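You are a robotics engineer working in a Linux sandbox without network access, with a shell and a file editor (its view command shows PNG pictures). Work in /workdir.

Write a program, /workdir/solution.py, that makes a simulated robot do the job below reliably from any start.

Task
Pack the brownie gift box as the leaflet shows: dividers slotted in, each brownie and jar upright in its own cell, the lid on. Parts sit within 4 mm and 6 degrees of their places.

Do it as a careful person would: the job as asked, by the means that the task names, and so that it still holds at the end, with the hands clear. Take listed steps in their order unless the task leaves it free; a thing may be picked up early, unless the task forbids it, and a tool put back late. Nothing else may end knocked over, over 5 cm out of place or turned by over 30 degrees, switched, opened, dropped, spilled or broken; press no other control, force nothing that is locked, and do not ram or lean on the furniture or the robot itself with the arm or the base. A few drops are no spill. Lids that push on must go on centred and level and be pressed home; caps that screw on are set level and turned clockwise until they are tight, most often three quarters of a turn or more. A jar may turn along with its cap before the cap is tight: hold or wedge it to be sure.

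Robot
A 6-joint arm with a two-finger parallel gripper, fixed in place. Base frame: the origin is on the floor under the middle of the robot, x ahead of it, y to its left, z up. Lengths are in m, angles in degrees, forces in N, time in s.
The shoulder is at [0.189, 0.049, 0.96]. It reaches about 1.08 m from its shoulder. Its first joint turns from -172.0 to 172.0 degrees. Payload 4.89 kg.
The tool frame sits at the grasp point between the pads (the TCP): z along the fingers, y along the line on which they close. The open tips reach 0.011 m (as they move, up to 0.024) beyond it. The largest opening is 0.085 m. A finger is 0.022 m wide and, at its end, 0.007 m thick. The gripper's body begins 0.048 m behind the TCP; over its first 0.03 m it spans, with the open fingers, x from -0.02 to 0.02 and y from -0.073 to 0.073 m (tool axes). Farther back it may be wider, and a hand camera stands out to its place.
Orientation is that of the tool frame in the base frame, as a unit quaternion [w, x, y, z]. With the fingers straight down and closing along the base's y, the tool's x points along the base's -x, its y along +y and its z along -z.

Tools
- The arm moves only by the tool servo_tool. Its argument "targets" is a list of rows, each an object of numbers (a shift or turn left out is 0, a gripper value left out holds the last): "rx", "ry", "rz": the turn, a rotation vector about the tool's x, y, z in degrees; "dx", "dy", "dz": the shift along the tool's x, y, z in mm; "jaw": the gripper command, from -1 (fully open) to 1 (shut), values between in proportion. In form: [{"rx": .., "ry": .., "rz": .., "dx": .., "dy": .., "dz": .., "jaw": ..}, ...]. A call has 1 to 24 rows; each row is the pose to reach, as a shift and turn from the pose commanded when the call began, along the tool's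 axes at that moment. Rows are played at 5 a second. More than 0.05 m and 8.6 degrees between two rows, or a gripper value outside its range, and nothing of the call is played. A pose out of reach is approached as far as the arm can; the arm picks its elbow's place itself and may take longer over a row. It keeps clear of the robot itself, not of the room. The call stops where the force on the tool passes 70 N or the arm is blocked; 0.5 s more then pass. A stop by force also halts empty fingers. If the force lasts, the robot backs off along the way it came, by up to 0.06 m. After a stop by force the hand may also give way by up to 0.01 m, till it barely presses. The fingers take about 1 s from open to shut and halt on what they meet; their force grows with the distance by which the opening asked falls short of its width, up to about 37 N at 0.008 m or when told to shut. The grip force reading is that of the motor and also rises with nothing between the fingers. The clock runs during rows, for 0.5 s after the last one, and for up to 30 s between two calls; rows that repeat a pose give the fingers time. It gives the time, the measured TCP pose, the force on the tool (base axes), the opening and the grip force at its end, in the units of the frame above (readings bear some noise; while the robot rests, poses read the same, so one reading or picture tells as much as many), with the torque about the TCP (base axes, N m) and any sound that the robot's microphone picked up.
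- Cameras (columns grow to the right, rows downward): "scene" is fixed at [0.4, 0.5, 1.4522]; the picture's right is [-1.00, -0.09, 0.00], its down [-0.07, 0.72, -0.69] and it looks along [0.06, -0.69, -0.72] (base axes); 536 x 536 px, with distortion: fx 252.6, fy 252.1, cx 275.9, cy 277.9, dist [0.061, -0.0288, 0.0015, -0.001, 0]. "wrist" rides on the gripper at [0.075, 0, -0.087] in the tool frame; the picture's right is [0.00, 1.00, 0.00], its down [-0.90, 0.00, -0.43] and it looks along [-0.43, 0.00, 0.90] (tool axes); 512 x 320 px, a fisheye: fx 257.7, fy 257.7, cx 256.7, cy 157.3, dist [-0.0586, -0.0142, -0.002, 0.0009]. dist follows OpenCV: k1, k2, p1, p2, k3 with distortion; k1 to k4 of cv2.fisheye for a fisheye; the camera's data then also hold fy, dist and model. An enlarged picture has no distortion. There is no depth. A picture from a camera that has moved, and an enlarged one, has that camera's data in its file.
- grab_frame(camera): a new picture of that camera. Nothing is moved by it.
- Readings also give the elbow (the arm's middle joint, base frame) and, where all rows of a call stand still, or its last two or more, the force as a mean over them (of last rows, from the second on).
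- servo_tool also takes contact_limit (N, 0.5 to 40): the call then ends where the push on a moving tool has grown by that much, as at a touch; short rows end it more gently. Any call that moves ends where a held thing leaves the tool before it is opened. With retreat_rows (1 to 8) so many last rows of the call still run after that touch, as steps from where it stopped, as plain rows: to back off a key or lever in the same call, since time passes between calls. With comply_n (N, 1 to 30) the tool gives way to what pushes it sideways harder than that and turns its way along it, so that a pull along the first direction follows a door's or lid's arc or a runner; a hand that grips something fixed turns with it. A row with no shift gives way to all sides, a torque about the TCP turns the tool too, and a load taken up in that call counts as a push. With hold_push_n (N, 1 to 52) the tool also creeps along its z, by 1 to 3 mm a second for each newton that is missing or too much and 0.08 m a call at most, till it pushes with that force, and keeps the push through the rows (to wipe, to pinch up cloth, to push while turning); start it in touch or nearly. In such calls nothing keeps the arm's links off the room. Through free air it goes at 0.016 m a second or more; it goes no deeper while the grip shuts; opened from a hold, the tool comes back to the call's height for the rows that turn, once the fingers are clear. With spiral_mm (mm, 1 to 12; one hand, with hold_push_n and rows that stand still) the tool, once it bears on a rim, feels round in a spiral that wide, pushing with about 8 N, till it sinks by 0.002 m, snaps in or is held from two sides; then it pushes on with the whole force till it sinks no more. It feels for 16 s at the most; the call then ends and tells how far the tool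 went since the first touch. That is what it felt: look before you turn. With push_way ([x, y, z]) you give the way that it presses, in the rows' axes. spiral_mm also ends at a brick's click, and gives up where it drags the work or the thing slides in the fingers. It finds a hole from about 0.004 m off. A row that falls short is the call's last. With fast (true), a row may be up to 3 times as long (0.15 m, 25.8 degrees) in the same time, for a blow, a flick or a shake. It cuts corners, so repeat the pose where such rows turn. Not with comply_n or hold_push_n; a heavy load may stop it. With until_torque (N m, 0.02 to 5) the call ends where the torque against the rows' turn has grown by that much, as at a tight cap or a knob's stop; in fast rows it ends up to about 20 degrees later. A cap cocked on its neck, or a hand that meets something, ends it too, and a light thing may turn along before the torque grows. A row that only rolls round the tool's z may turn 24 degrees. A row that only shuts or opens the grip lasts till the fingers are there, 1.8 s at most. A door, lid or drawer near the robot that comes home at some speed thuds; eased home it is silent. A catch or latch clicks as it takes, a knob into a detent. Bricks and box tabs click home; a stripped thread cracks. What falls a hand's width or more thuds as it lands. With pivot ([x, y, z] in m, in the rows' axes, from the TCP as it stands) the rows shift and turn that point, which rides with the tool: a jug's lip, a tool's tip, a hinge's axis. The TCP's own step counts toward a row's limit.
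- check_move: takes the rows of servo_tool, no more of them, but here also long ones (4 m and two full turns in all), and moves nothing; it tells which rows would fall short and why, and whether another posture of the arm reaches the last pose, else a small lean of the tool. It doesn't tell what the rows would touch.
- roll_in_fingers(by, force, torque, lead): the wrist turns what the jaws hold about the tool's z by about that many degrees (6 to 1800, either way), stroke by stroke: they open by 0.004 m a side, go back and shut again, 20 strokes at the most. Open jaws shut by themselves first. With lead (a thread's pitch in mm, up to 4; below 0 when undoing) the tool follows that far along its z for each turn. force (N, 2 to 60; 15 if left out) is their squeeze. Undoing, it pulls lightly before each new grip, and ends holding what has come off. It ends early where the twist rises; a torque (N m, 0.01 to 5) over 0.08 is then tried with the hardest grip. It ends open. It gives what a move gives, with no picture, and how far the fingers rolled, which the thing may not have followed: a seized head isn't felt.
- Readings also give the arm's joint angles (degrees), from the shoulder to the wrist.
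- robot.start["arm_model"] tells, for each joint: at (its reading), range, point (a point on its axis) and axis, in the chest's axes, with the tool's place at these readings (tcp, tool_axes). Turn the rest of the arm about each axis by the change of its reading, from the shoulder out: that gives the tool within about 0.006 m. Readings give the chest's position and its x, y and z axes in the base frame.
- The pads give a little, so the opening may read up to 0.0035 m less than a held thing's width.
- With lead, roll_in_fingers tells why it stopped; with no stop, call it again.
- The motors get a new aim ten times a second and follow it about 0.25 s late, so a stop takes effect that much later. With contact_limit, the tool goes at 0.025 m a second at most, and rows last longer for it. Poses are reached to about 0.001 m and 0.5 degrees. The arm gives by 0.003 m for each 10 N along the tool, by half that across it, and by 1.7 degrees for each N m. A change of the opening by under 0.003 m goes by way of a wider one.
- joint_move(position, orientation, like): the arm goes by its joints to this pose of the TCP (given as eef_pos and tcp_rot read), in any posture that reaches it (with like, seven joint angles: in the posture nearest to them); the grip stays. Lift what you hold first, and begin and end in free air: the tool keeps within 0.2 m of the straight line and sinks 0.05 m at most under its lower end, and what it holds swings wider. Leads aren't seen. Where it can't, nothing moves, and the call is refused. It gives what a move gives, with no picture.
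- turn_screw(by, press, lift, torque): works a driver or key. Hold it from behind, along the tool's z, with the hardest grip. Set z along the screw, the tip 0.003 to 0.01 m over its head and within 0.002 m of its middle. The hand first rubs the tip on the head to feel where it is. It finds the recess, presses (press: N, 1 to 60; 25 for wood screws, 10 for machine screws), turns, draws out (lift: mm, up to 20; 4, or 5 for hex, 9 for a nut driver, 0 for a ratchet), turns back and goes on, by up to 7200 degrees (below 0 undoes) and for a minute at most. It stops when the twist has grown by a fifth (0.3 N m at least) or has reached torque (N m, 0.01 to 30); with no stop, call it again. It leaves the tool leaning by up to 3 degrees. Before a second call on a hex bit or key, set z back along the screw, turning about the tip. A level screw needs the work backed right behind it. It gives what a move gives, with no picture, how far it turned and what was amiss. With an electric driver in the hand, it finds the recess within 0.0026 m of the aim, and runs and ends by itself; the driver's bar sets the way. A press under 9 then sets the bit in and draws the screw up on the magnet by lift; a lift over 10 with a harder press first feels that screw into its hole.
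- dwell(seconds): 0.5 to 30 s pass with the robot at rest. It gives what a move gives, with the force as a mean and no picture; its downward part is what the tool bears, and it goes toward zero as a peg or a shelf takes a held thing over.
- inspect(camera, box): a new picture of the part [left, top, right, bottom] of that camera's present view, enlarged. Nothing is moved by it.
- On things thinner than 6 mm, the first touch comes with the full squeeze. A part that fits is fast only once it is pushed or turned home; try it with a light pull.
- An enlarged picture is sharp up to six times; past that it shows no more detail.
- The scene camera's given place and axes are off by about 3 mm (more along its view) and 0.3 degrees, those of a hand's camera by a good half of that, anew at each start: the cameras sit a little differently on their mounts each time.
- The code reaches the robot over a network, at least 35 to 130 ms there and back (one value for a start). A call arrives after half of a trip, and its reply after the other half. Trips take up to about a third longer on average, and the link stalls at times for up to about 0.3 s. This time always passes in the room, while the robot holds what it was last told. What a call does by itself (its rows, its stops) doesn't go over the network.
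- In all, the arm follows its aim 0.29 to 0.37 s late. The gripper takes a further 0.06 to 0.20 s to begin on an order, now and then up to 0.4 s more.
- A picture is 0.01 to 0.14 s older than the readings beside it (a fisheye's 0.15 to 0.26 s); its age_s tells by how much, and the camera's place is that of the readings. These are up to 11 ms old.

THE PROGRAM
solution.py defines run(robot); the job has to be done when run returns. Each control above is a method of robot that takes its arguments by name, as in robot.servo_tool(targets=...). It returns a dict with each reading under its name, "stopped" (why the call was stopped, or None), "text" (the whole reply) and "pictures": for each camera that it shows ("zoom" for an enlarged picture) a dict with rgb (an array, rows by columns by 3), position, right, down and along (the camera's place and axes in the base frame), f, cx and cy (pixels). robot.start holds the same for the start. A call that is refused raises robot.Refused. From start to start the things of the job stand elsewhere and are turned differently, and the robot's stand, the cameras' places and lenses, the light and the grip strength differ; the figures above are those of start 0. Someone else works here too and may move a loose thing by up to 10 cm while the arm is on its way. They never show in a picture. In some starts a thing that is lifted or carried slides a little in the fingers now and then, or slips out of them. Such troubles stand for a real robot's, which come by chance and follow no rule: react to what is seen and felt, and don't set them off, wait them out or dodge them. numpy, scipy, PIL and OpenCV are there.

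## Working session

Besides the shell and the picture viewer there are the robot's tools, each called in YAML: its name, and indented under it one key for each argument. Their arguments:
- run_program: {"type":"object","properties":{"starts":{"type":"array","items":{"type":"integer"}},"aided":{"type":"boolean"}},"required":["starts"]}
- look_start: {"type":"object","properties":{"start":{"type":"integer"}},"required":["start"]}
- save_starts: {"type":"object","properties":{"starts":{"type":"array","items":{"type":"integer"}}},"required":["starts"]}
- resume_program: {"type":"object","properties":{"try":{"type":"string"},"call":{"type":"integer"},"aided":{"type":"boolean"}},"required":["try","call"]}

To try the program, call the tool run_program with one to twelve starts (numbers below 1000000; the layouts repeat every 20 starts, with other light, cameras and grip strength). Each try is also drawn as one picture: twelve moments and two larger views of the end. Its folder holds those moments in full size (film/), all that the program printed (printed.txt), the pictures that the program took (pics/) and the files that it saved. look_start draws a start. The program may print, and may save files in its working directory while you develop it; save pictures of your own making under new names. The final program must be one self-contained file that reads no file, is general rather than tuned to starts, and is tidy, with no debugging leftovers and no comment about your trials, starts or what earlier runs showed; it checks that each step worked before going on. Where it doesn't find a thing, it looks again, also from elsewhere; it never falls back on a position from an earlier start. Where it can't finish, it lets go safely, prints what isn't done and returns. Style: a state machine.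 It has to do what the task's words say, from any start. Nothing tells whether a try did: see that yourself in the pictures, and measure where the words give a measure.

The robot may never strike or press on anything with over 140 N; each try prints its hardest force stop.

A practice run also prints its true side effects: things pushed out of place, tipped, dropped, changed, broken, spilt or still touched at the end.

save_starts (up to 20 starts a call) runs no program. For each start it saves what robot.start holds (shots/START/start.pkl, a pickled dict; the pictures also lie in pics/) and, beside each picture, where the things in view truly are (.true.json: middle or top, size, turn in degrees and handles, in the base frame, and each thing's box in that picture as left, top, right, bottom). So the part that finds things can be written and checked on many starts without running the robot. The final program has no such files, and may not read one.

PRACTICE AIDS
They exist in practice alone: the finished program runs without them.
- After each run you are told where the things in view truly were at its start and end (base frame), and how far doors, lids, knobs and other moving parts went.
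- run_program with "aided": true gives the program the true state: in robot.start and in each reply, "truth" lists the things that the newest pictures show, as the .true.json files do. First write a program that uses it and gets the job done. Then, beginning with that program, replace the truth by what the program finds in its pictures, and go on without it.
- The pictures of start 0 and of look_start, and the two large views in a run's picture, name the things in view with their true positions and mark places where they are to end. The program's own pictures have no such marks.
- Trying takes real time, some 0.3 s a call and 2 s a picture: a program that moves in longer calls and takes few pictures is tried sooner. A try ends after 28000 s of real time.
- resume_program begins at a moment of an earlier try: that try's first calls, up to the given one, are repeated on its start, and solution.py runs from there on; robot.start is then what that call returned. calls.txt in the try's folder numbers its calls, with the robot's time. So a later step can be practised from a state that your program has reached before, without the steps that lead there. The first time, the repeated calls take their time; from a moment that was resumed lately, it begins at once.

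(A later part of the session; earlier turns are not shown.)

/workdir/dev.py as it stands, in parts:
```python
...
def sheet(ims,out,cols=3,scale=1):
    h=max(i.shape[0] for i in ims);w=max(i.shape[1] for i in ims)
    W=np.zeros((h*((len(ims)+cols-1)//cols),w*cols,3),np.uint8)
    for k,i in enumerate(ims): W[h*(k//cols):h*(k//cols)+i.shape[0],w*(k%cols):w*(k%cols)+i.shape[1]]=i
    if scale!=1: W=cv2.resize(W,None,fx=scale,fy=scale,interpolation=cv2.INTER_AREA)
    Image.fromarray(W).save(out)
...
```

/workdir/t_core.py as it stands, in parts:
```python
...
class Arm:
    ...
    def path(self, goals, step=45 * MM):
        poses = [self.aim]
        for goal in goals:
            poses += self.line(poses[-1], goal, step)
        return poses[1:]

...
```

run_program:
  starts: [96,98,99,100,101,104,106,108,109,110]

```text
start 96: the program ran to its end; ended at 669 s after 532 calls; force stops 0; side effects: none; picture: runs/045_start96/film.png
truly, at the start (base frame, m): long gold divider middle [0.625, 0.198, 0.762], turned 8.0 degrees; long gold divider middle [0.63, 0.162, 0.762], turned 8.0 degrees; short gold divider middle [0.636, 0.126, 0.762], turned 8.0 degrees; short gold divider middle [0.641, 0.091, 0.762], turned 8.0 degrees; short gold divider middle [0.646, 0.055, 0.762], turned 8.0 degrees; toffee sauce jar middle [0.884, -0.543, 0.757], turned 166.0 degrees; toffee sauce jar middle [0.491, -0.062, 0.757], turned -75.0 degrees; toffee brownie middle [0.598, -0.429, 0.761], turned -53.0 degrees; toffee brownie middle [0.729, -0.36, 0.761], turned -158.0 degrees; toffee brownie middle [0.504, -0.154, 0.755], turned -178.0 degrees; toffee brownie middle [0.653, -0.301, 0.761], turned 46.0 degrees; pistachio brownie middle [0.508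, -0.225, 0.755], turned 116.0 degrees; pistachio brownie middle [0.786, -0.559, 0.755], turned 94.0 degrees; raspberry brownie middle [0.796, -0.357, 0.761], turned -172.0 degrees; raspberry brownie middle [0.792, -0.451, 0.761], turned -149.0 degrees; blondie middle [0.811, -0.251, 0.755], turned 81.0 degrees
truly, at the end (base frame, m): long gold divider middle [0.635, -0.14, 0.765], turned 90.0 degrees; long gold divider middle [0.686, -0.14, 0.765], turned 90.0 degrees; short gold divider middle [0.66, -0.19, 0.765], turned 0.0 degrees; short gold divider middle [0.661, -0.09, 0.765], turned 0.0 degrees; toffee sauce jar middle [0.659, -0.164, 0.765], turned -10.0 degrees; toffee sauce jar middle [0.66, -0.115, 0.765], turned -77.0 degrees; toffee brownie middle [0.662, -0.065, 0.763], turned 1.0 degrees; toffee brownie middle [0.611, -0.165, 0.763], turned 177.0 degrees; toffee brownie middle [0.711, -0.115, 0.763], turned -91.0 degrees; toffee brownie middle [0.66, -0.216, 0.763], turned 90.0 degrees; pistachio brownie middle [0.711, -0.166, 0.763], turned 176.0 degrees; pistachio brownie middle [0.611, -0.114, 0.763], turned 178.0 degrees; raspberry brownie middle [0.711, -0.066, 0.763], turned 180.0 degrees; raspberry brownie middle [0.609, -0.214, 0.763], turned 178.0 degrees; blondie middle [0.711, -0.216, 0.763], turned 88.0 degrees; blondie middle [0.612, -0.064, 0.763], turned -91.0 degrees
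The box is packed and its lid is on.

start 98: the program ran to its end; ended at 621 s after 503 calls; force stops 0; side effects: none; picture: runs/045_start98/film.png
truly, at the start (base frame, m): long gold divider middle [0.581, 0.279, 0.762], turned 34.0 degrees; long gold divider middle [0.601, 0.249, 0.762], turned 34.0 degrees; short gold divider middle [0.622, 0.22, 0.762], turned 34.0 degrees; short gold divider middle [0.642, 0.19, 0.762], turned 34.0 degrees; short gold divider middle [0.662, 0.16, 0.762], turned 34.0 degrees; toffee sauce jar middle [0.486, -0.247, 0.757], turned 48.0 degrees; toffee sauce jar middle [0.643, -0.219, 0.763], turned -95.0 degrees; toffee brownie middle [0.57, -0.458, 0.755], turned 172.0 degrees; toffee brownie middle [0.5, 0.044, 0.755], turned 129.0 degrees; toffee brownie middle [0.5, -0.469, 0.755], turned -61.0 degrees; toffee brownie middle [0.83, -0.347, 0.761], turned 41.0 degrees; pistachio brownie middle [0.753, -0.284, 0.761], turned 89.0 degrees; pistachio brownie middle [0.528, -0.359, 0.76], turned 90.0 degrees; raspberry brownie middle [0.571, -0.268, 0.761], turned 93.0 degrees; raspberry brownie middle [0.501, -0.107, 0.755], turned -145.0 degrees; blondie middle [0.89, -0.43, 0.755], turned 58.0 degrees
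truly, at the end (base frame, m): long gold divider middle [0.635, -0.04, 0.765], turned 90.0 degrees; long gold divider middle [0.685, -0.04, 0.765], turned 90.0 degrees; short gold divider middle [0.66, -0.041, 0.765], turned 0.0 degrees; short gold divider middle [0.66, -0.09, 0.765], turned 0.0 degrees; short gold divider middle [0.661, 0.01, 0.765], turned 0.0 degrees; toffee sauce jar middle [0.661, -0.015, 0.765], turned 49.0 degrees; toffee sauce jar middle [0.66, -0.065, 0.765], turned -96.0 degrees; toffee brownie middle [0.662, 0.035, 0.763], turned 179.0 degrees; toffee brownie middle [0.712, -0.016, 0.763], turned 88.0 degrees; toffee brownie middle [0.659, -0.116, 0.763], turned -91.0 degrees; toffee brownie middle [0.611, -0.065, 0.763], turned 3.0 degrees; pistachio brownie middle [0.712, -0.067, 0.763], turned -179.0 degrees; pistachio brownie middle [0.612, -0.014, 0.763], turned 90.0 degrees; raspberry brownie middle [0.71, 0.034, 0.763], turned 88.0 degrees; raspberry brownie middle [0.609, -0.114, 0.763], turned 179.0 degrees; blondie middle [0.612, 0.036, 0.763], turned 89.0 degrees
The box is packed and its lid is on.

start 99: the program ran to its end; ended at 636 s after 508 calls; force stops 0; side effects: none; picture: runs/045_start99/film.png
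truly, at the start (base frame, m): long gold divider middle [0.536, 0.181, 0.762], turned 20.0 degrees; long gold divider middle [0.548, 0.148, 0.762], turned 20.0 degrees; short gold divider middle [0.561, 0.114, 0.762], turned 20.0 degrees; short gold divider middle [0.574, 0.08, 0.762], turned 20.0 degrees; short gold divider middle [0.586, 0.046, 0.762], turned 20.0 degrees; toffee sauce jar middle [0.781, -0.351, 0.763], turned -95.0 degrees; toffee sauce jar middle [0.611, -0.555, 0.757], turned 121.0 degrees; toffee brownie middle [0.504, -0.538, 0.759], turned -178.0 degrees; toffee brownie middle [0.473, -0.146, 0.755], turned -12.0 degrees; toffee brownie middle [0.796, -0.088, 0.755], turned -119.0 degrees; toffee brownie middle [0.741, -0.475, 0.761], turned -158.0 degrees; pistachio brownie middle [0.792, -0.221, 0.755], turned 71.0 degrees; pistachio brownie middle [0.468, -0.439, 0.758], turned -102.0 degrees; raspberry brownie middle [0.465, -0.251, 0.755], turned -13.0 degrees; raspberry brownie middle [0.596, -0.308, 0.761], turned 75.0 degrees; blondie middle [0.601, -0.481, 0.761], turned 90.0 degrees
truly, at the end (base frame, m): long gold divider middle [0.585, -0.14, 0.765], turned 90.0 degrees; long gold divider middle [0.635, -0.14, 0.765], turned 90.0 degrees; short gold divider middle [0.61, -0.14, 0.765], turned 0.0 degrees; short gold divider middle [0.61, -0.19, 0.765], turned 0.0 degrees; short gold divider middle [0.61, -0.091, 0.765], turned 0.0 degrees; toffee sauce jar middle [0.608, -0.116, 0.765], turned -102.0 degrees; toffee sauce jar middle [0.612, -0.163, 0.765], turned 122.0 degrees; toffee brownie middle [0.608, -0.215, 0.763], turned 179.0 degrees; toffee brownie middle [0.561, -0.165, 0.763], turned 1.0 degrees; toffee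 brownie middle [0.612, -0.065, 0.763], turned 179.0 degrees; toffee brownie middle [0.661, -0.115, 0.763], turned -92.0 degrees; pistachio brownie middle [0.561, -0.115, 0.763], turned 0.0 degrees; pistachio brownie middle [0.66, -0.164, 0.763], turned -179.0 degrees; raspberry brownie middle [0.661, -0.066, 0.763], turned -1.0 degrees; raspberry brownie middle [0.56, -0.214, 0.763], turned 89.0 degrees; blondie middle [0.659, -0.216, 0.763], turned 90.0 degrees
The box is packed and its lid is on.

start 100: the program ran to its end; ended at 885 s after 696 calls; force stops 0; side effects: none; picture: runs/045_start100/film.png
truly, at the start (base frame, m): long gold divider middle [0.525, 0.299, 0.762], turned 18.0 degrees; long gold divider middle [0.536, 0.265, 0.762], turned 18.0 degrees; short gold divider middle [0.548, 0.231, 0.762], turned 18.0 degrees; short gold divider middle [0.559, 0.197, 0.762], turned 18.0 degrees; short gold divider middle [0.571, 0.163, 0.762], turned 18.0 degrees; toffee sauce jar middle [0.389, -0.162, 0.757], turned -148.0 degrees; toffee sauce jar middle [0.425, -0.285, 0.761], turned -151.0 degrees; toffee brownie middle [0.655, -0.217, 0.761], turned -133.0 degrees; toffee brownie middle [0.807, -0.428, 0.755], turned 157.0 degrees; toffee brownie middle [0.382, -0.364, 0.755], turned 13.0 degrees; toffee brownie middle [0.589, -0.415, 0.761], turned 42.0 degrees; pistachio brownie middle [0.466, -0.19, 0.76], turned -30.0 degrees; pistachio brownie middle [0.681, -0.089, 0.757], turned -4.0 degrees; raspberry brownie middle [0.629, -0.314, 0.761], turned -23.0 degrees; raspberry brownie middle [0.708, 0.093, 0.755], turned -98.0 degrees; blondie middle [0.73, -0.267, 0.761], turned -101.0 degrees
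truly, at the end (base frame, m): long gold divider middle [0.536, -0.04, 0.765], turned 90.0 degrees; long gold divider middle [0.586, -0.041, 0.765], turned 90.0 degrees; short gold divider middle [0.56, -0.041, 0.765], turned 0.0 degrees; short gold divider middle [0.561, -0.091, 0.765], turned 0.0 degrees; short gold divider middle [0.561, 0.009, 0.765], turned 0.0 degrees; toffee sauce jar middle [0.56, -0.016, 0.765], turned -146.0 degrees; toffee sauce jar middle [0.559, -0.066, 0.765], turned 57.0 degrees; toffee brownie middle [0.611, -0.016, 0.763], turned -179.0 degrees; toffee brownie middle [0.56, -0.116, 0.763], turned 91.0 degrees; toffee brownie middle [0.511, -0.066, 0.763], turned 0.0 degrees; toffee brownie middle [0.561, 0.035, 0.763], turned 0.0 degrees; pistachio brownie middle [0.611, -0.065, 0.763], turned -90.0 degrees; pistachio brownie middle [0.51, -0.017, 0.763], turned 1.0 degrees; raspberry brownie middle [0.61, 0.033, 0.763], turned 0.0 degrees; raspberry brownie middle [0.51, -0.115, 0.763], turned 180.0 degrees; blondie middle [0.61, -0.116, 0.763], turned -90.0 degrees
The box is packed and its lid is on.

start 101: the program ran to its end; ended at 687 s after 549 calls; force stops 0; side effects: none; picture: runs/045_start101/film.png
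truly, at the start (base frame, m): long gold divider middle [0.682, 0.172, 0.762], turned -5.0 degrees; long gold divider middle [0.679, 0.136, 0.762], turned -5.0 degrees; short gold divider middle [0.676, 0.101, 0.762], turned -5.0 degrees; short gold divider middle [0.673, 0.065, 0.762], turned -5.0 degrees; short gold divider middle [0.669, 0.029, 0.762], turned -5.0 degrees; toffee sauce jar middle [0.694, -0.498, 0.763], turned 4.0 degrees; toffee sauce jar middle [0.572, -0.303, 0.76], turned 134.0 degrees; toffee brownie middle [0.731, -0.337, 0.761], turned 180.0 degrees; toffee brownie middle [0.536, -0.473, 0.755], turned 115.0 degrees; toffee brownie middle [0.55, -0.033, 0.755], turned 139.0 degrees; toffee brownie middle [0.772, -0.569, 0.755], turned -94.0 degrees; pistachio brownie middle [0.659, -0.294, 0.76], turned -104.0 degrees; pistachio brownie middle [0.854, -0.378, 0.761], turned -39.0 degrees; raspberry brownie middle [0.716, -0.425, 0.761], turned 84.0 degrees; raspberry brownie middle [0.952, -0.54, 0.755], turned 85.0 degrees; blondie middle [0.847, -0.048, 0.755], turned -143.0 degrees
truly, at the end (base frame, m): long gold divider middle [0.685, -0.139, 0.765], turned -90.0 degrees; long gold divider middle [0.735, -0.139, 0.765], turned -90.0 degrees; short gold divider middle [0.71, -0.139, 0.765], turned 0.0 degrees; short gold divider middle [0.711, -0.189, 0.765], turned 0.0 degrees; short gold divider middle [0.71, -0.089, 0.765], turned 0.0 degrees; toffee sauce jar middle [0.71, -0.165, 0.765], turned 11.0 degrees; toffee sauce jar middle [0.709, -0.113, 0.765], turned 133.0 degrees; toffee brownie middle [0.759, -0.114, 0.763], turned -177.0 degrees; toffee brownie middle [0.661, -0.165, 0.763], turned 90.0 degrees; toffee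 brownie middle [0.71, -0.063, 0.763], turned 90.0 degrees; toffee brownie middle [0.71, -0.213, 0.763], turned -88.0 degrees; pistachio brownie middle [0.76, -0.161, 0.763], turned -180.0 degrees; pistachio brownie middle [0.66, -0.116, 0.763], turned -90.0 degrees; raspberry brownie middle [0.759, -0.063, 0.763], turned 2.0 degrees; raspberry brownie middle [0.66, -0.215, 0.763], turned 1.0 degrees; blondie middle [0.658, -0.066, 0.763], turned -179.0 degrees
The box is packed and its lid is on.

start 104: the program ran to its end; ended at 731 s after 568 calls; force stops 0; side effects: none; picture: runs/045_start104/film.png
truly, at the start (base frame, m): long gold divider middle [0.666, 0.308, 0.762], turned -19.0 degrees; long gold divider middle [0.654, 0.274, 0.762], turned -19.0 degrees; short gold divider middle [0.642, 0.24, 0.762], turned -19.0 degrees; short gold divider middle [0.631, 0.206, 0.762], turned -19.0 degrees; short gold divider middle [0.619, 0.172, 0.762], turned -19.0 degrees; toffee sauce jar middle [0.761, -0.434, 0.761], turned 105.0 degrees; toffee sauce jar middle [0.506, -0.164, 0.757], turned -80.0 degrees; toffee brownie middle [0.481, -0.295, 0.755], turned -51.0 degrees; toffee brownie middle [0.666, -0.252, 0.761], turned 180.0 degrees; toffee brownie middle [0.603, -0.322, 0.761], turned -108.0 degrees; toffee brownie middle [0.505, -0.418, 0.755], turned 46.0 degrees; pistachio brownie middle [0.811, -0.354, 0.761], turned -7.0 degrees; pistachio brownie middle [0.917, -0.43, 0.755], turned 79.0 degrees; raspberry brownie middle [0.718, -0.332, 0.761], turned 28.0 degrees; raspberry brownie middle [0.632, -0.457, 0.755], turned -117.0 degrees; blondie middle [0.821, 0.046, 0.755], turned -23.0 degrees
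truly, at the end (base frame, m): long gold divider middle [0.636, -0.039, 0.765], turned -90.0 degrees; long gold divider middle [0.686, -0.039, 0.765], turned -90.0 degrees; short gold divider middle [0.661, -0.089, 0.765], turned 0.0 degrees; short gold divider middle [0.661, 0.011, 0.765], turned 0.0 degrees; toffee sauce jar middle [0.661, -0.064, 0.765], turned 106.0 degrees; toffee sauce jar middle [0.66, -0.015, 0.765], turned -78.0 degrees; toffee brownie middle [0.661, 0.035, 0.763], turned 0.0 degrees; toffee brownie middle [0.711, -0.015, 0.763], turned -90.0 degrees; toffee brownie middle [0.611, -0.065, 0.763], turned -89.0 degrees; toffee brownie middle [0.661, -0.113, 0.763], turned 90.0 degrees; pistachio brownie middle [0.711, -0.065, 0.763], turned -89.0 degrees; pistachio brownie middle [0.611, -0.015, 0.763], turned -180.0 degrees; raspberry brownie middle [0.712, 0.037, 0.763], turned 0.0 degrees; raspberry brownie middle [0.611, -0.114, 0.763], turned -92.0 degrees; blondie middle [0.71, -0.114, 0.763], turned 0.0 degrees; blondie middle [0.61, 0.036, 0.763], turned 92.0 degrees
The box is packed and its lid is on.

start 106: the program ran to its end; ended at 600 s after 508 calls; force stops 0; side effects: none; picture: runs/045_start106/film.png
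truly, at the start (base frame, m): long gold divider middle [0.612, 0.129, 0.762], turned 1.0 degrees; long gold divider middle [0.613, 0.093, 0.762], turned 1.0 degrees; short gold divider middle [0.614, 0.057, 0.762], turned 1.0 degrees; short gold divider middle [0.615, 0.021, 0.762], turned 1.0 degrees; short gold divider middle [0.616, -0.015, 0.762], turned 1.0 degrees; toffee sauce jar middle [0.518, -0.169, 0.757], turned -98.0 degrees; toffee sauce jar middle [0.66, -0.572, 0.763], turned -79.0 degrees; toffee brownie middle [0.55, -0.586, 0.759], turned 17.0 degrees; toffee brownie middle [0.491, -0.232, 0.755], turned -19.0 degrees; toffee brownie middle [0.528, -0.335, 0.758], turned 96.0 degrees; toffee brownie middle [0.478, -0.526, 0.755], turned 93.0 degrees; pistachio brownie middle [0.489, -0.437, 0.755], turned 1.0 degrees; pistachio brownie middle [0.829, -0.54, 0.761], turned 93.0 degrees; raspberry brownie middle [0.655, -0.446, 0.761], turned 8.0 degrees; raspberry brownie middle [0.752, -0.338, 0.76], turned 140.0 degrees; blondie middle [0.888, -0.606, 0.755], turned -164.0 degrees
truly, at the end (base frame, m): long gold divider middle [0.636, -0.191, 0.765], turned 90.0 degrees; long gold divider middle [0.686, -0.191, 0.765], turned 90.0 degrees; short gold divider middle [0.661, -0.191, 0.765], turned 0.0 degrees; short gold divider middle [0.661, -0.241, 0.765], turned 0.0 degrees; short gold divider middle [0.661, -0.141, 0.765], turned 0.0 degrees; toffee sauce jar middle [0.66, -0.215, 0.765], turned -100.0 degrees; toffee sauce jar middle [0.66, -0.167, 0.765], turned -78.0 degrees; toffee brownie middle [0.661, -0.264, 0.763], turned 0.0 degrees; toffee brownie middle [0.659, -0.115, 0.763], turned -91.0 degrees; toffee brownie middle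 [0.61, -0.217, 0.763], turned 90.0 degrees; toffee brownie middle [0.711, -0.166, 0.763], turned 91.0 degrees; pistachio brownie middle [0.71, -0.215, 0.763], turned 91.0 degrees; pistachio brownie middle [0.61, -0.167, 0.763], turned 91.0 degrees; raspberry brownie middle [0.712, -0.115, 0.763], turned 0.0 degrees; raspberry brownie middle [0.611, -0.267, 0.763], turned -179.0 degrees; blondie middle [0.609, -0.117, 0.763], turned 179.0 degrees
The box is packed and its lid is on.

start 108: the program ran to its end; ended at 1251 s after 950 calls; force stops 0; side effects: none; picture: runs/045_start108/film.png
truly, at the start (base frame, m): long gold divider middle [0.66, 0.211, 0.762], turned -25.0 degrees; long gold divider middle [0.645, 0.178, 0.762], turned -25.0 degrees; short gold divider middle [0.63, 0.145, 0.762], turned -25.0 degrees; short gold divider middle [0.615, 0.113, 0.762], turned -25.0 degrees; short gold divider middle [0.599, 0.08, 0.762], turned -25.0 degrees; toffee sauce jar middle [0.519, -0.519, 0.76], turned 1.0 degrees; toffee sauce jar middle [0.825, -0.531, 0.762], turned 71.0 degrees; toffee brownie middle [0.722, -0.355, 0.761], turned 177.0 degrees; toffee brownie middle [0.536, -0.219, 0.757], turned 7.0 degrees; toffee brownie middle [0.722, -0.453, 0.761], turned 48.0 degrees; toffee brownie middle [0.513, -0.3, 0.758], turned 26.0 degrees; pistachio brownie middle [0.804, -0.134, 0.755], turned -92.0 degrees; pistachio brownie middle [0.645, -0.568, 0.755], turned -105.0 degrees; raspberry brownie middle [0.82, -0.25, 0.755], turned 39.0 degrees; raspberry brownie middle [0.825, -0.362, 0.761], turned 85.0 degrees; blondie middle [0.753, -0.554, 0.758], turned 136.0 degrees
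truly, at the end (base frame, m): long gold divider middle [0.635, -0.14, 0.765], turned -90.0 degrees; long gold divider middle [0.685, -0.14, 0.765], turned -90.0 degrees; short gold divider middle [0.66, -0.14, 0.765], turned 0.0 degrees; short gold divider middle [0.66, -0.191, 0.765], turned 0.0 degrees; short gold divider middle [0.66, -0.091, 0.765], turned 0.0 degrees; toffee sauce jar middle [0.659, -0.115, 0.765], turned -6.0 degrees; toffee sauce jar middle [0.66, -0.164, 0.765], turned 71.0 degrees; toffee brownie middle [0.711, -0.114, 0.763], turned 91.0 degrees; toffee brownie middle [0.61, -0.165, 0.763], turned 0.0 degrees; toffee brownie middle [0.661, -0.216, 0.763], turned -178.0 degrees; toffee brownie middle [0.659, -0.066, 0.763], turned 91.0 degrees; pistachio brownie middle [0.71, -0.165, 0.763], turned -178.0 degrees; pistachio brownie middle [0.61, -0.115, 0.763], turned -179.0 degrees; raspberry brownie middle [0.611, -0.213, 0.763], turned 0.0 degrees; raspberry brownie middle [0.71, -0.065, 0.763], turned 90.0 degrees; blondie middle [0.61, -0.066, 0.763], turned 91.0 degrees
The box is packed and its lid is on.

start 109: the program ran to its end; ended at 889 s after 714 calls; force stops 0; side effects: none; picture: runs/045_start109/film.png
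truly, at the start (base frame, m): long gold divider middle [0.603, 0.23, 0.762], turned 14.0 degrees; long gold divider middle [0.612, 0.195, 0.762], turned 14.0 degrees; short gold divider middle [0.621, 0.16, 0.762], turned 14.0 degrees; short gold divider middle [0.63, 0.125, 0.762], turned 14.0 degrees; short gold divider middle [0.639, 0.09, 0.762], turned 14.0 degrees; toffee sauce jar middle [0.516, -0.206, 0.757], turned -175.0 degrees; toffee sauce jar middle [0.505, -0.065, 0.757], turned 130.0 degrees; toffee brownie middle [0.779, -0.26, 0.761], turned 43.0 degrees; toffee brownie middle [0.603, -0.368, 0.761], turned 48.0 degrees; toffee brownie middle [0.492, -0.497, 0.755], turned 13.0 degrees; toffee brownie middle [0.598, -0.515, 0.755], turned -103.0 degrees; pistachio brownie middle [0.827, -0.108, 0.755], turned 60.0 degrees; pistachio brownie middle [0.68, -0.52, 0.755], turned 73.0 degrees; raspberry brownie middle [0.49, -0.364, 0.755], turned -179.0 degrees; raspberry brownie middle [0.828, -0.187, 0.755], turned -2.0 degrees; blondie middle [0.827, -0.374, 0.761], turned 13.0 degrees
truly, at the end (base frame, m): long gold divider middle [0.636, -0.09, 0.765], turned 90.0 degrees; long gold divider middle [0.686, -0.09, 0.765], turned -90.0 degrees; short gold divider middle [0.66, -0.09, 0.765], turned 0.0 degrees; short gold divider middle [0.66, -0.141, 0.765], turned 0.0 degrees; short gold divider middle [0.661, -0.041, 0.765], turned 0.0 degrees; toffee sauce jar middle [0.662, -0.066, 0.765], turned -175.0 degrees; toffee sauce jar middle [0.661, -0.115, 0.765], turned 129.0 degrees; toffee brownie middle [0.613, -0.114, 0.763], turned 0.0 degrees; toffee brownie middle [0.712, -0.067, 0.763], turned 90.0 degrees; toffee brownie middle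 [0.66, -0.015, 0.763], turned -1.0 degrees; toffee brownie middle [0.661, -0.167, 0.763], turned -90.0 degrees; pistachio brownie middle [0.711, -0.116, 0.763], turned -1.0 degrees; pistachio brownie middle [0.611, -0.065, 0.763], turned 180.0 degrees; raspberry brownie middle [0.712, -0.016, 0.763], turned -178.0 degrees; raspberry brownie middle [0.612, -0.165, 0.763], turned -1.0 degrees; blondie middle [0.711, -0.163, 0.763], turned -1.0 degrees
The box is packed and its lid is on.

start 110: the program ran to its end; ended at 712 s after 576 calls; force stops 0; side effects: none; picture: runs/045_start110/film.png
truly, at the start (base frame, m): long gold divider middle [0.502, 0.288, 0.762], turned -14.0 degrees; long gold divider middle [0.493, 0.254, 0.762], turned -14.0 degrees; short gold divider middle [0.484, 0.219, 0.762], turned -14.0 degrees; short gold divider middle [0.475, 0.184, 0.762], turned -14.0 degrees; short gold divider middle [0.466, 0.149, 0.762], turned -14.0 degrees; toffee sauce jar middle [0.423, -0.075, 0.757], turned -71.0 degrees; toffee sauce jar middle [0.401, -0.237, 0.757], turned 17.0 degrees; toffee brownie middle [0.53, -0.348, 0.761], turned -173.0 degrees; toffee brownie middle [0.719, -0.408, 0.761], turned 174.0 degrees; toffee brownie middle [0.401, -0.349, 0.755], turned 79.0 degrees; toffee brownie middle [0.477, -0.453, 0.758], turned 146.0 degrees; pistachio brownie middle [0.565, -0.194, 0.761], turned 37.0 degrees; pistachio brownie middle [0.432, -0.15, 0.757], turned -151.0 degrees; raspberry brownie middle [0.601, -0.364, 0.761], turned 4.0 degrees; raspberry brownie middle [0.495, -0.25, 0.761], turned 74.0 degrees; blondie middle [0.624, -0.457, 0.755], turned 101.0 degrees
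truly, at the end (base frame, m): long gold divider middle [0.536, -0.041, 0.765], turned -90.0 degrees; long gold divider middle [0.586, -0.04, 0.765], turned -90.0 degrees; short gold divider middle [0.561, -0.04, 0.765], turned 0.0 degrees; short gold divider middle [0.561, -0.091, 0.765], turned 0.0 degrees; short gold divider middle [0.561, 0.009, 0.765], turned 0.0 degrees; toffee sauce jar middle [0.559, -0.016, 0.765], turned -73.0 degrees; toffee sauce jar middle [0.561, -0.066, 0.765], turned 15.0 degrees; toffee brownie middle [0.611, -0.017, 0.763], turned -180.0 degrees; toffee brownie middle [0.56, 0.035, 0.763], turned 178.0 degrees; toffee brownie middle [0.512, -0.065, 0.763], turned 90.0 degrees; toffee brownie middle [0.562, -0.115, 0.763], turned 179.0 degrees; pistachio brownie middle [0.51, -0.016, 0.763], turned 90.0 degrees; pistachio brownie middle [0.61, -0.066, 0.763], turned -88.0 degrees; raspberry brownie middle [0.61, 0.035, 0.763], turned 90.0 degrees; raspberry brownie middle [0.511, -0.116, 0.763], turned 92.0 degrees; blondie middle [0.509, 0.035, 0.763], turned 91.0 degrees
The box is packed and its lid is on.
```

```bash
cd /workdir; cat rep.sh ends.py; ./rep.sh 045 2>&1 | cut -c1-260 | head -90; ls runs/045_start96 | head -20
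```

```text
#!/bin/bash
# rep.sh run-prefix : setbacks, nudges, tamps
for r in runs/$1*; do echo "== $r: centre $(grep -c '^centre' $r/log.txt) square $(grep -c '^square' $r/log.txt) noreach $(grep -c NOREACH $r/log.txt) tamp $(grep -c '^tamp' $r/log.txt) level $(grep -c '^level' $r/log.txt) minroute $(grep route $r/log.txt | awk '{print $2}' | sort -n | head -3 | tr '\n' ' ')"; grep SETBACK $r/log.txt | cut -c9-130; done
import sys,glob,cv2,numpy as np; from dev import sheet; from PIL import Image
ims=[]
for r in sorted(glob.glob(f'runs/{sys.argv[1]}*')):
    f=np.array(Image.open(sorted(glob.glob(r+'/film/*.png'))[-1]).convert('RGB')); p=np.array(Image.open(sorted(glob.glob(r+'/pics/*.png'))[-1]).convert('RGB'))
    f=cv2.resize(f[130:430,20:400],(380,300)); p=cv2.resize(p,(300,300),interpolation=cv2.INTER_AREA)
    im=np.hstack([f,p]).copy(); cv2.putText(im,r.split('start')[1],(5,22),0,.8,(255,0,0),2); ims.append(im)
sheet(ims,'v/a.png',2 if len(ims)<9 else 3,1 if len(ims)<9 else .75)
== runs/045_start100: centre 0 square 0 noreach 9 tamp 0 level 0 minroute 20 20 20 
231.5 grasp jar a move was cut short stopped in row 6: the held thi [-134. -244.  114.]
620.8 carry raspberry a move was cut short stopped in row 7: the held thi [ 50.  75. 113.]
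638.7 check raspberry the part is not in its place None [ 50.  66. 151.]
== runs/045_start101: centre 0 square 0 noreach 0 tamp 0 level 0 minroute 20 20 20 
356.6 grasp toffee the fingers did not close on the part None [-159.  109.   41.]
== runs/045_start104: centre 1 square 0 noreach 0 tamp 0 level 0 minroute 19 19 19 
569.2 grasp raspberry the fingers did not close on the part None [  56. -292.   48.]
== runs/045_start106: centre 0 square 0 noreach 0 tamp 0 level 0 minroute 20 20 20 
== runs/045_start108: centre 2 square 0 noreach 0 tamp 0 level 3 minroute 20 20 20 
101.1 grasp long the part did not come along None [-22. 361. 117.]
223.3 insert long the part did not go in stopped in row 1: the held thi [-25. -24. 109.]
241.5 check long the part is not in its place None [ 39.   1. 197.]
381.2 grasp long the part did not come along None [  9. 308. 116.]
808.3 carry toffee a move was cut short stopped in row 9: the held thi [  4. -86. 111.]
826.9 check toffee the part is not in its place None [  8. -75. 152.]
848.4 carry toffee a move was cut short stopped in row 8: the held thi [  1. -74. 112.]
866.9 check toffee the part is not in its place None [ -9. -75. 151.]
892.9 grasp toffee the fingers did not close on the part None [  21. -150.   44.]
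918.6 grasp toffee a move was cut short stopped in row 3: the held thi [  22. -150.   62.]
971.4 grasp toffee a move was cut short stopped in row 5: the held thi [-160. -240.  110.]
== runs/045_start109: centre 0 square 0 noreach 0 tamp 0 level 1 minroute 20 20 20 
116.0 carry long a move was cut short stopped in row 12: the held th [ -4.  53. 113.]
234.3 grasp long the fingers did not close on the part None [ 81. 169.  28.]
267.6 grasp long the fingers did not close on the part stopped in row 3: the held thi [ 83. 168.  29.]
511.8 grasp jar the fingers did not close on the part None [-156.   24.   43.]
== runs/045_start110: centre 2 square 2 noreach 0 tamp 0 level 0 minroute 20 20 20 
426.1 grasp toffee the fingers did not close on the part None [ -84. -410.   49.]
== runs/045_start96: centre 0 square 0 noreach 0 tamp 0 level 0 minroute 20 20 20 
303.9 align jar the part is not seen in the fingers None [ -0. -26. 116.]
== runs/045_start98: centre 0 square 0 noreach 0 tamp 0 level 0 minroute 20 20 20 
== runs/045_start99: centre 0 square 0 noreach 0 tamp 0 level 0 minroute 20 20 20 
box.pkl
calls.txt
film
film.png
log.txt
pics
printed.txt
solution.py
start.pkl
states.pkl
views.pkl
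```

```bash
cd /workdir && python ends.py 045 && python -c "
from PIL import Image; print(Image.open('/workdir/v/a.png').size)"
```

```text
(1530, 900)
```

View /workdir/v/a.png

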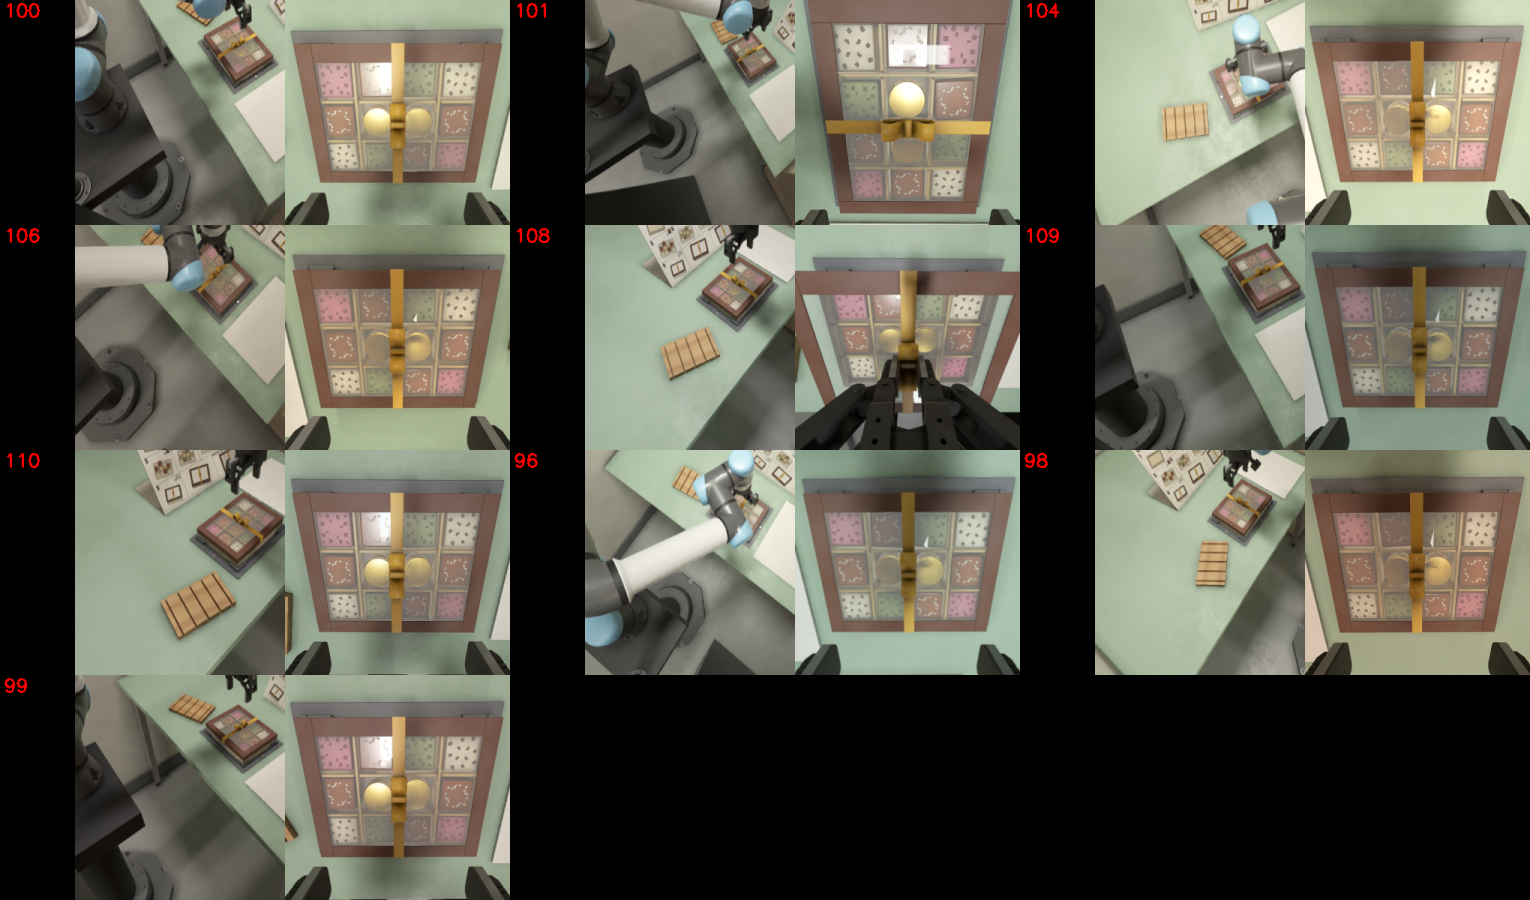

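```bash
cd /workdir && cat > ends.py <<'EOF'
import sys,glob,os,re,cv2,numpy as np; from dev import sheet; from PIL import Image
ims=[]
num=lambda p:int(re.match(r'\d+',os.path.basename(p)).group())
rd=lambda p,s:cv2.resize(np.array(Image.open(p).convert('RGB')),(s,s),interpolation=cv2.INTER_AREA)
for r in sorted(glob.glob(f'runs/{sys.argv[1]}*')):
    film=sorted(glob.glob(r+'/film/*.png'),key=num); pics=sorted(glob.glob(r+'/pics/*.png'),key=num)
    im=np.hstack([rd(film[0],270),rd(film[-1],270),rd(pics[-1],270)]).copy(); cv2.putText(im,r.split('start')[1],(5,22),0,.8,(255,0,0),2); ims.append(im)
sheet(ims,'v/a.png',2,1)
EOF
python ends.py 045; grep SEAT runs/045_start101/log.txt | tr '\n' ';'; echo; for r in 100 108; do echo == $r; grep -E '^[a-z_]+ .*#|SETBACK' runs/045_start$r/log.txt | awk '/SETBACK (620|808)/{p=1} p&&n++<48{printf "%s | ", $0} END{print ""}' | cut -c1-2600; done
```

```text
SEAT 114 long 0.8 -0.4 0.1 0 ;SEAT 145 long 0.8 -0.6 -0.5 0 ;SEAT 176 shor 0.9 -0.2 0.0 0 ;SEAT 205 shor 1.0 0.8 -0.2 0 ;SEAT 233 shor 0.9 0.3 0.1 0 ;SEAT 261 jar 0.9 -0.3 0.7 0 ;SEAT 290 jar 0.7 0.8 -0.8 0 ;SEAT 317 toff 0.8 0.6 -0.5 0 ;SEAT 348 toff 1.0 0.8 -1.0 0 ;SEAT 392 toff 1.0 0.1 0.8 0 ;SEAT 428 toff 1.0 -0.1 1.2 2 ;SEAT 457 pist 0.9 -0.5 1.7 0 ;SEAT 486 pist 1.0 1.1 -1.5 0 ;SEAT 522 rasp 0.9 -1.0 1.1 2 ;SEAT 600 rasp 0.9 -0.3 0.1 0 ;SEAT 626 blon 0.8 0.7 2.5 0 ;SEAT 654 blon 1.0 -2.0 -1.8 1 ;SEAT 687 lid 0.9 0.6 -0.4 0 ;
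== 100
SETBACK 620.8 carry raspberry a move was cut short stopped in row 7: the held thi [ 50.  75. 113.] | recover raspberry #488 | check raspberry #490 | SETBACK 638.7 check raspberry the part is not in its place None [ 50.  66. 151.] | recover raspberry #506 | search raspberry #507 | locate raspberry #543 | grasp raspberry #547 | carry raspberry #553 | align raspberry #555 | insert raspberry #556 | confirm raspberry #560 | release raspberry #561 | check raspberry #563 | locate raspberry #568 | grasp raspberry #572 | carry raspberry #578 | set_aside raspberry #578 | put_back raspberry #579 | locate raspberry #586 | search raspberry #586 | locate raspberry #590 | grasp raspberry #594 | carry raspberry #600 | align raspberry #602 | insert raspberry #603 | confirm raspberry #607 | release raspberry #608 | check raspberry #610 | locate blondie #615 | grasp blondie #620 | carry blondie #626 | align blondie #628 | insert blondie #629 | confirm blondie #633 | release blondie #634 | check blondie #636 | locate blondie #641 | grasp blondie #645 | carry blondie #656 | align blondie #658 | insert blondie #659 | confirm blondie #663 | release blondie #664 | check blondie #666 | locate lid #671 | grasp lid #675 | carry lid #681 | 
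== 108
SETBACK 808.3 carry toffee a move was cut short stopped in row 9: the held thi [  4. -86. 111.] | recover toffee #595 | check toffee #597 | SETBACK 826.9 check toffee the part is not in its place None [  8. -75. 152.] | recover toffee #613 | search toffee #614 | locate toffee #618 | grasp toffee #622 | carry toffee #628 | SETBACK 848.4 carry toffee a move was cut short stopped in row 8: the held thi [  1. -74. 112.] | recover toffee #630 | check toffee #632 | SETBACK 866.9 check toffee the part is not in its place None [ -9. -75. 151.] | recover toffee #648 | search toffee #649 | locate toffee #654 | grasp toffee #661 | SETBACK 892.9 grasp toffee the fingers did not close on the part None [  21. -150.   44.] | recover toffee #669 | search toffee #671 | locate toffee #675 | grasp toffee #682 | SETBACK 918.6 grasp toffee a move was cut short stopped in row 3: the held thi [  22. -150.   62.] | recover toffee #691 | search toffee #693 | locate toffee #697 | grasp toffee #702 | carry toffee #711 | align toffee #713 | set_aside toffee #714 | put_back toffee #715 | locate toffee #721 | grasp toffee #725 | SETBACK 971.4 grasp toffee a move was cut short stopped in row 5: the held thi [-160. -240.  110.] | recover toffee #731 | search toffee #733 | locate toffee #737 | grasp toffee #741 | carry toffee #747 | align toffee #749 | insert toffee #750 | confirm toffee #754 | release toffee #755 | check toffee #757 | locate pistachio #762 | grasp pistachio #767 | carry pistachio #773 | align pistachio #775 | 
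```

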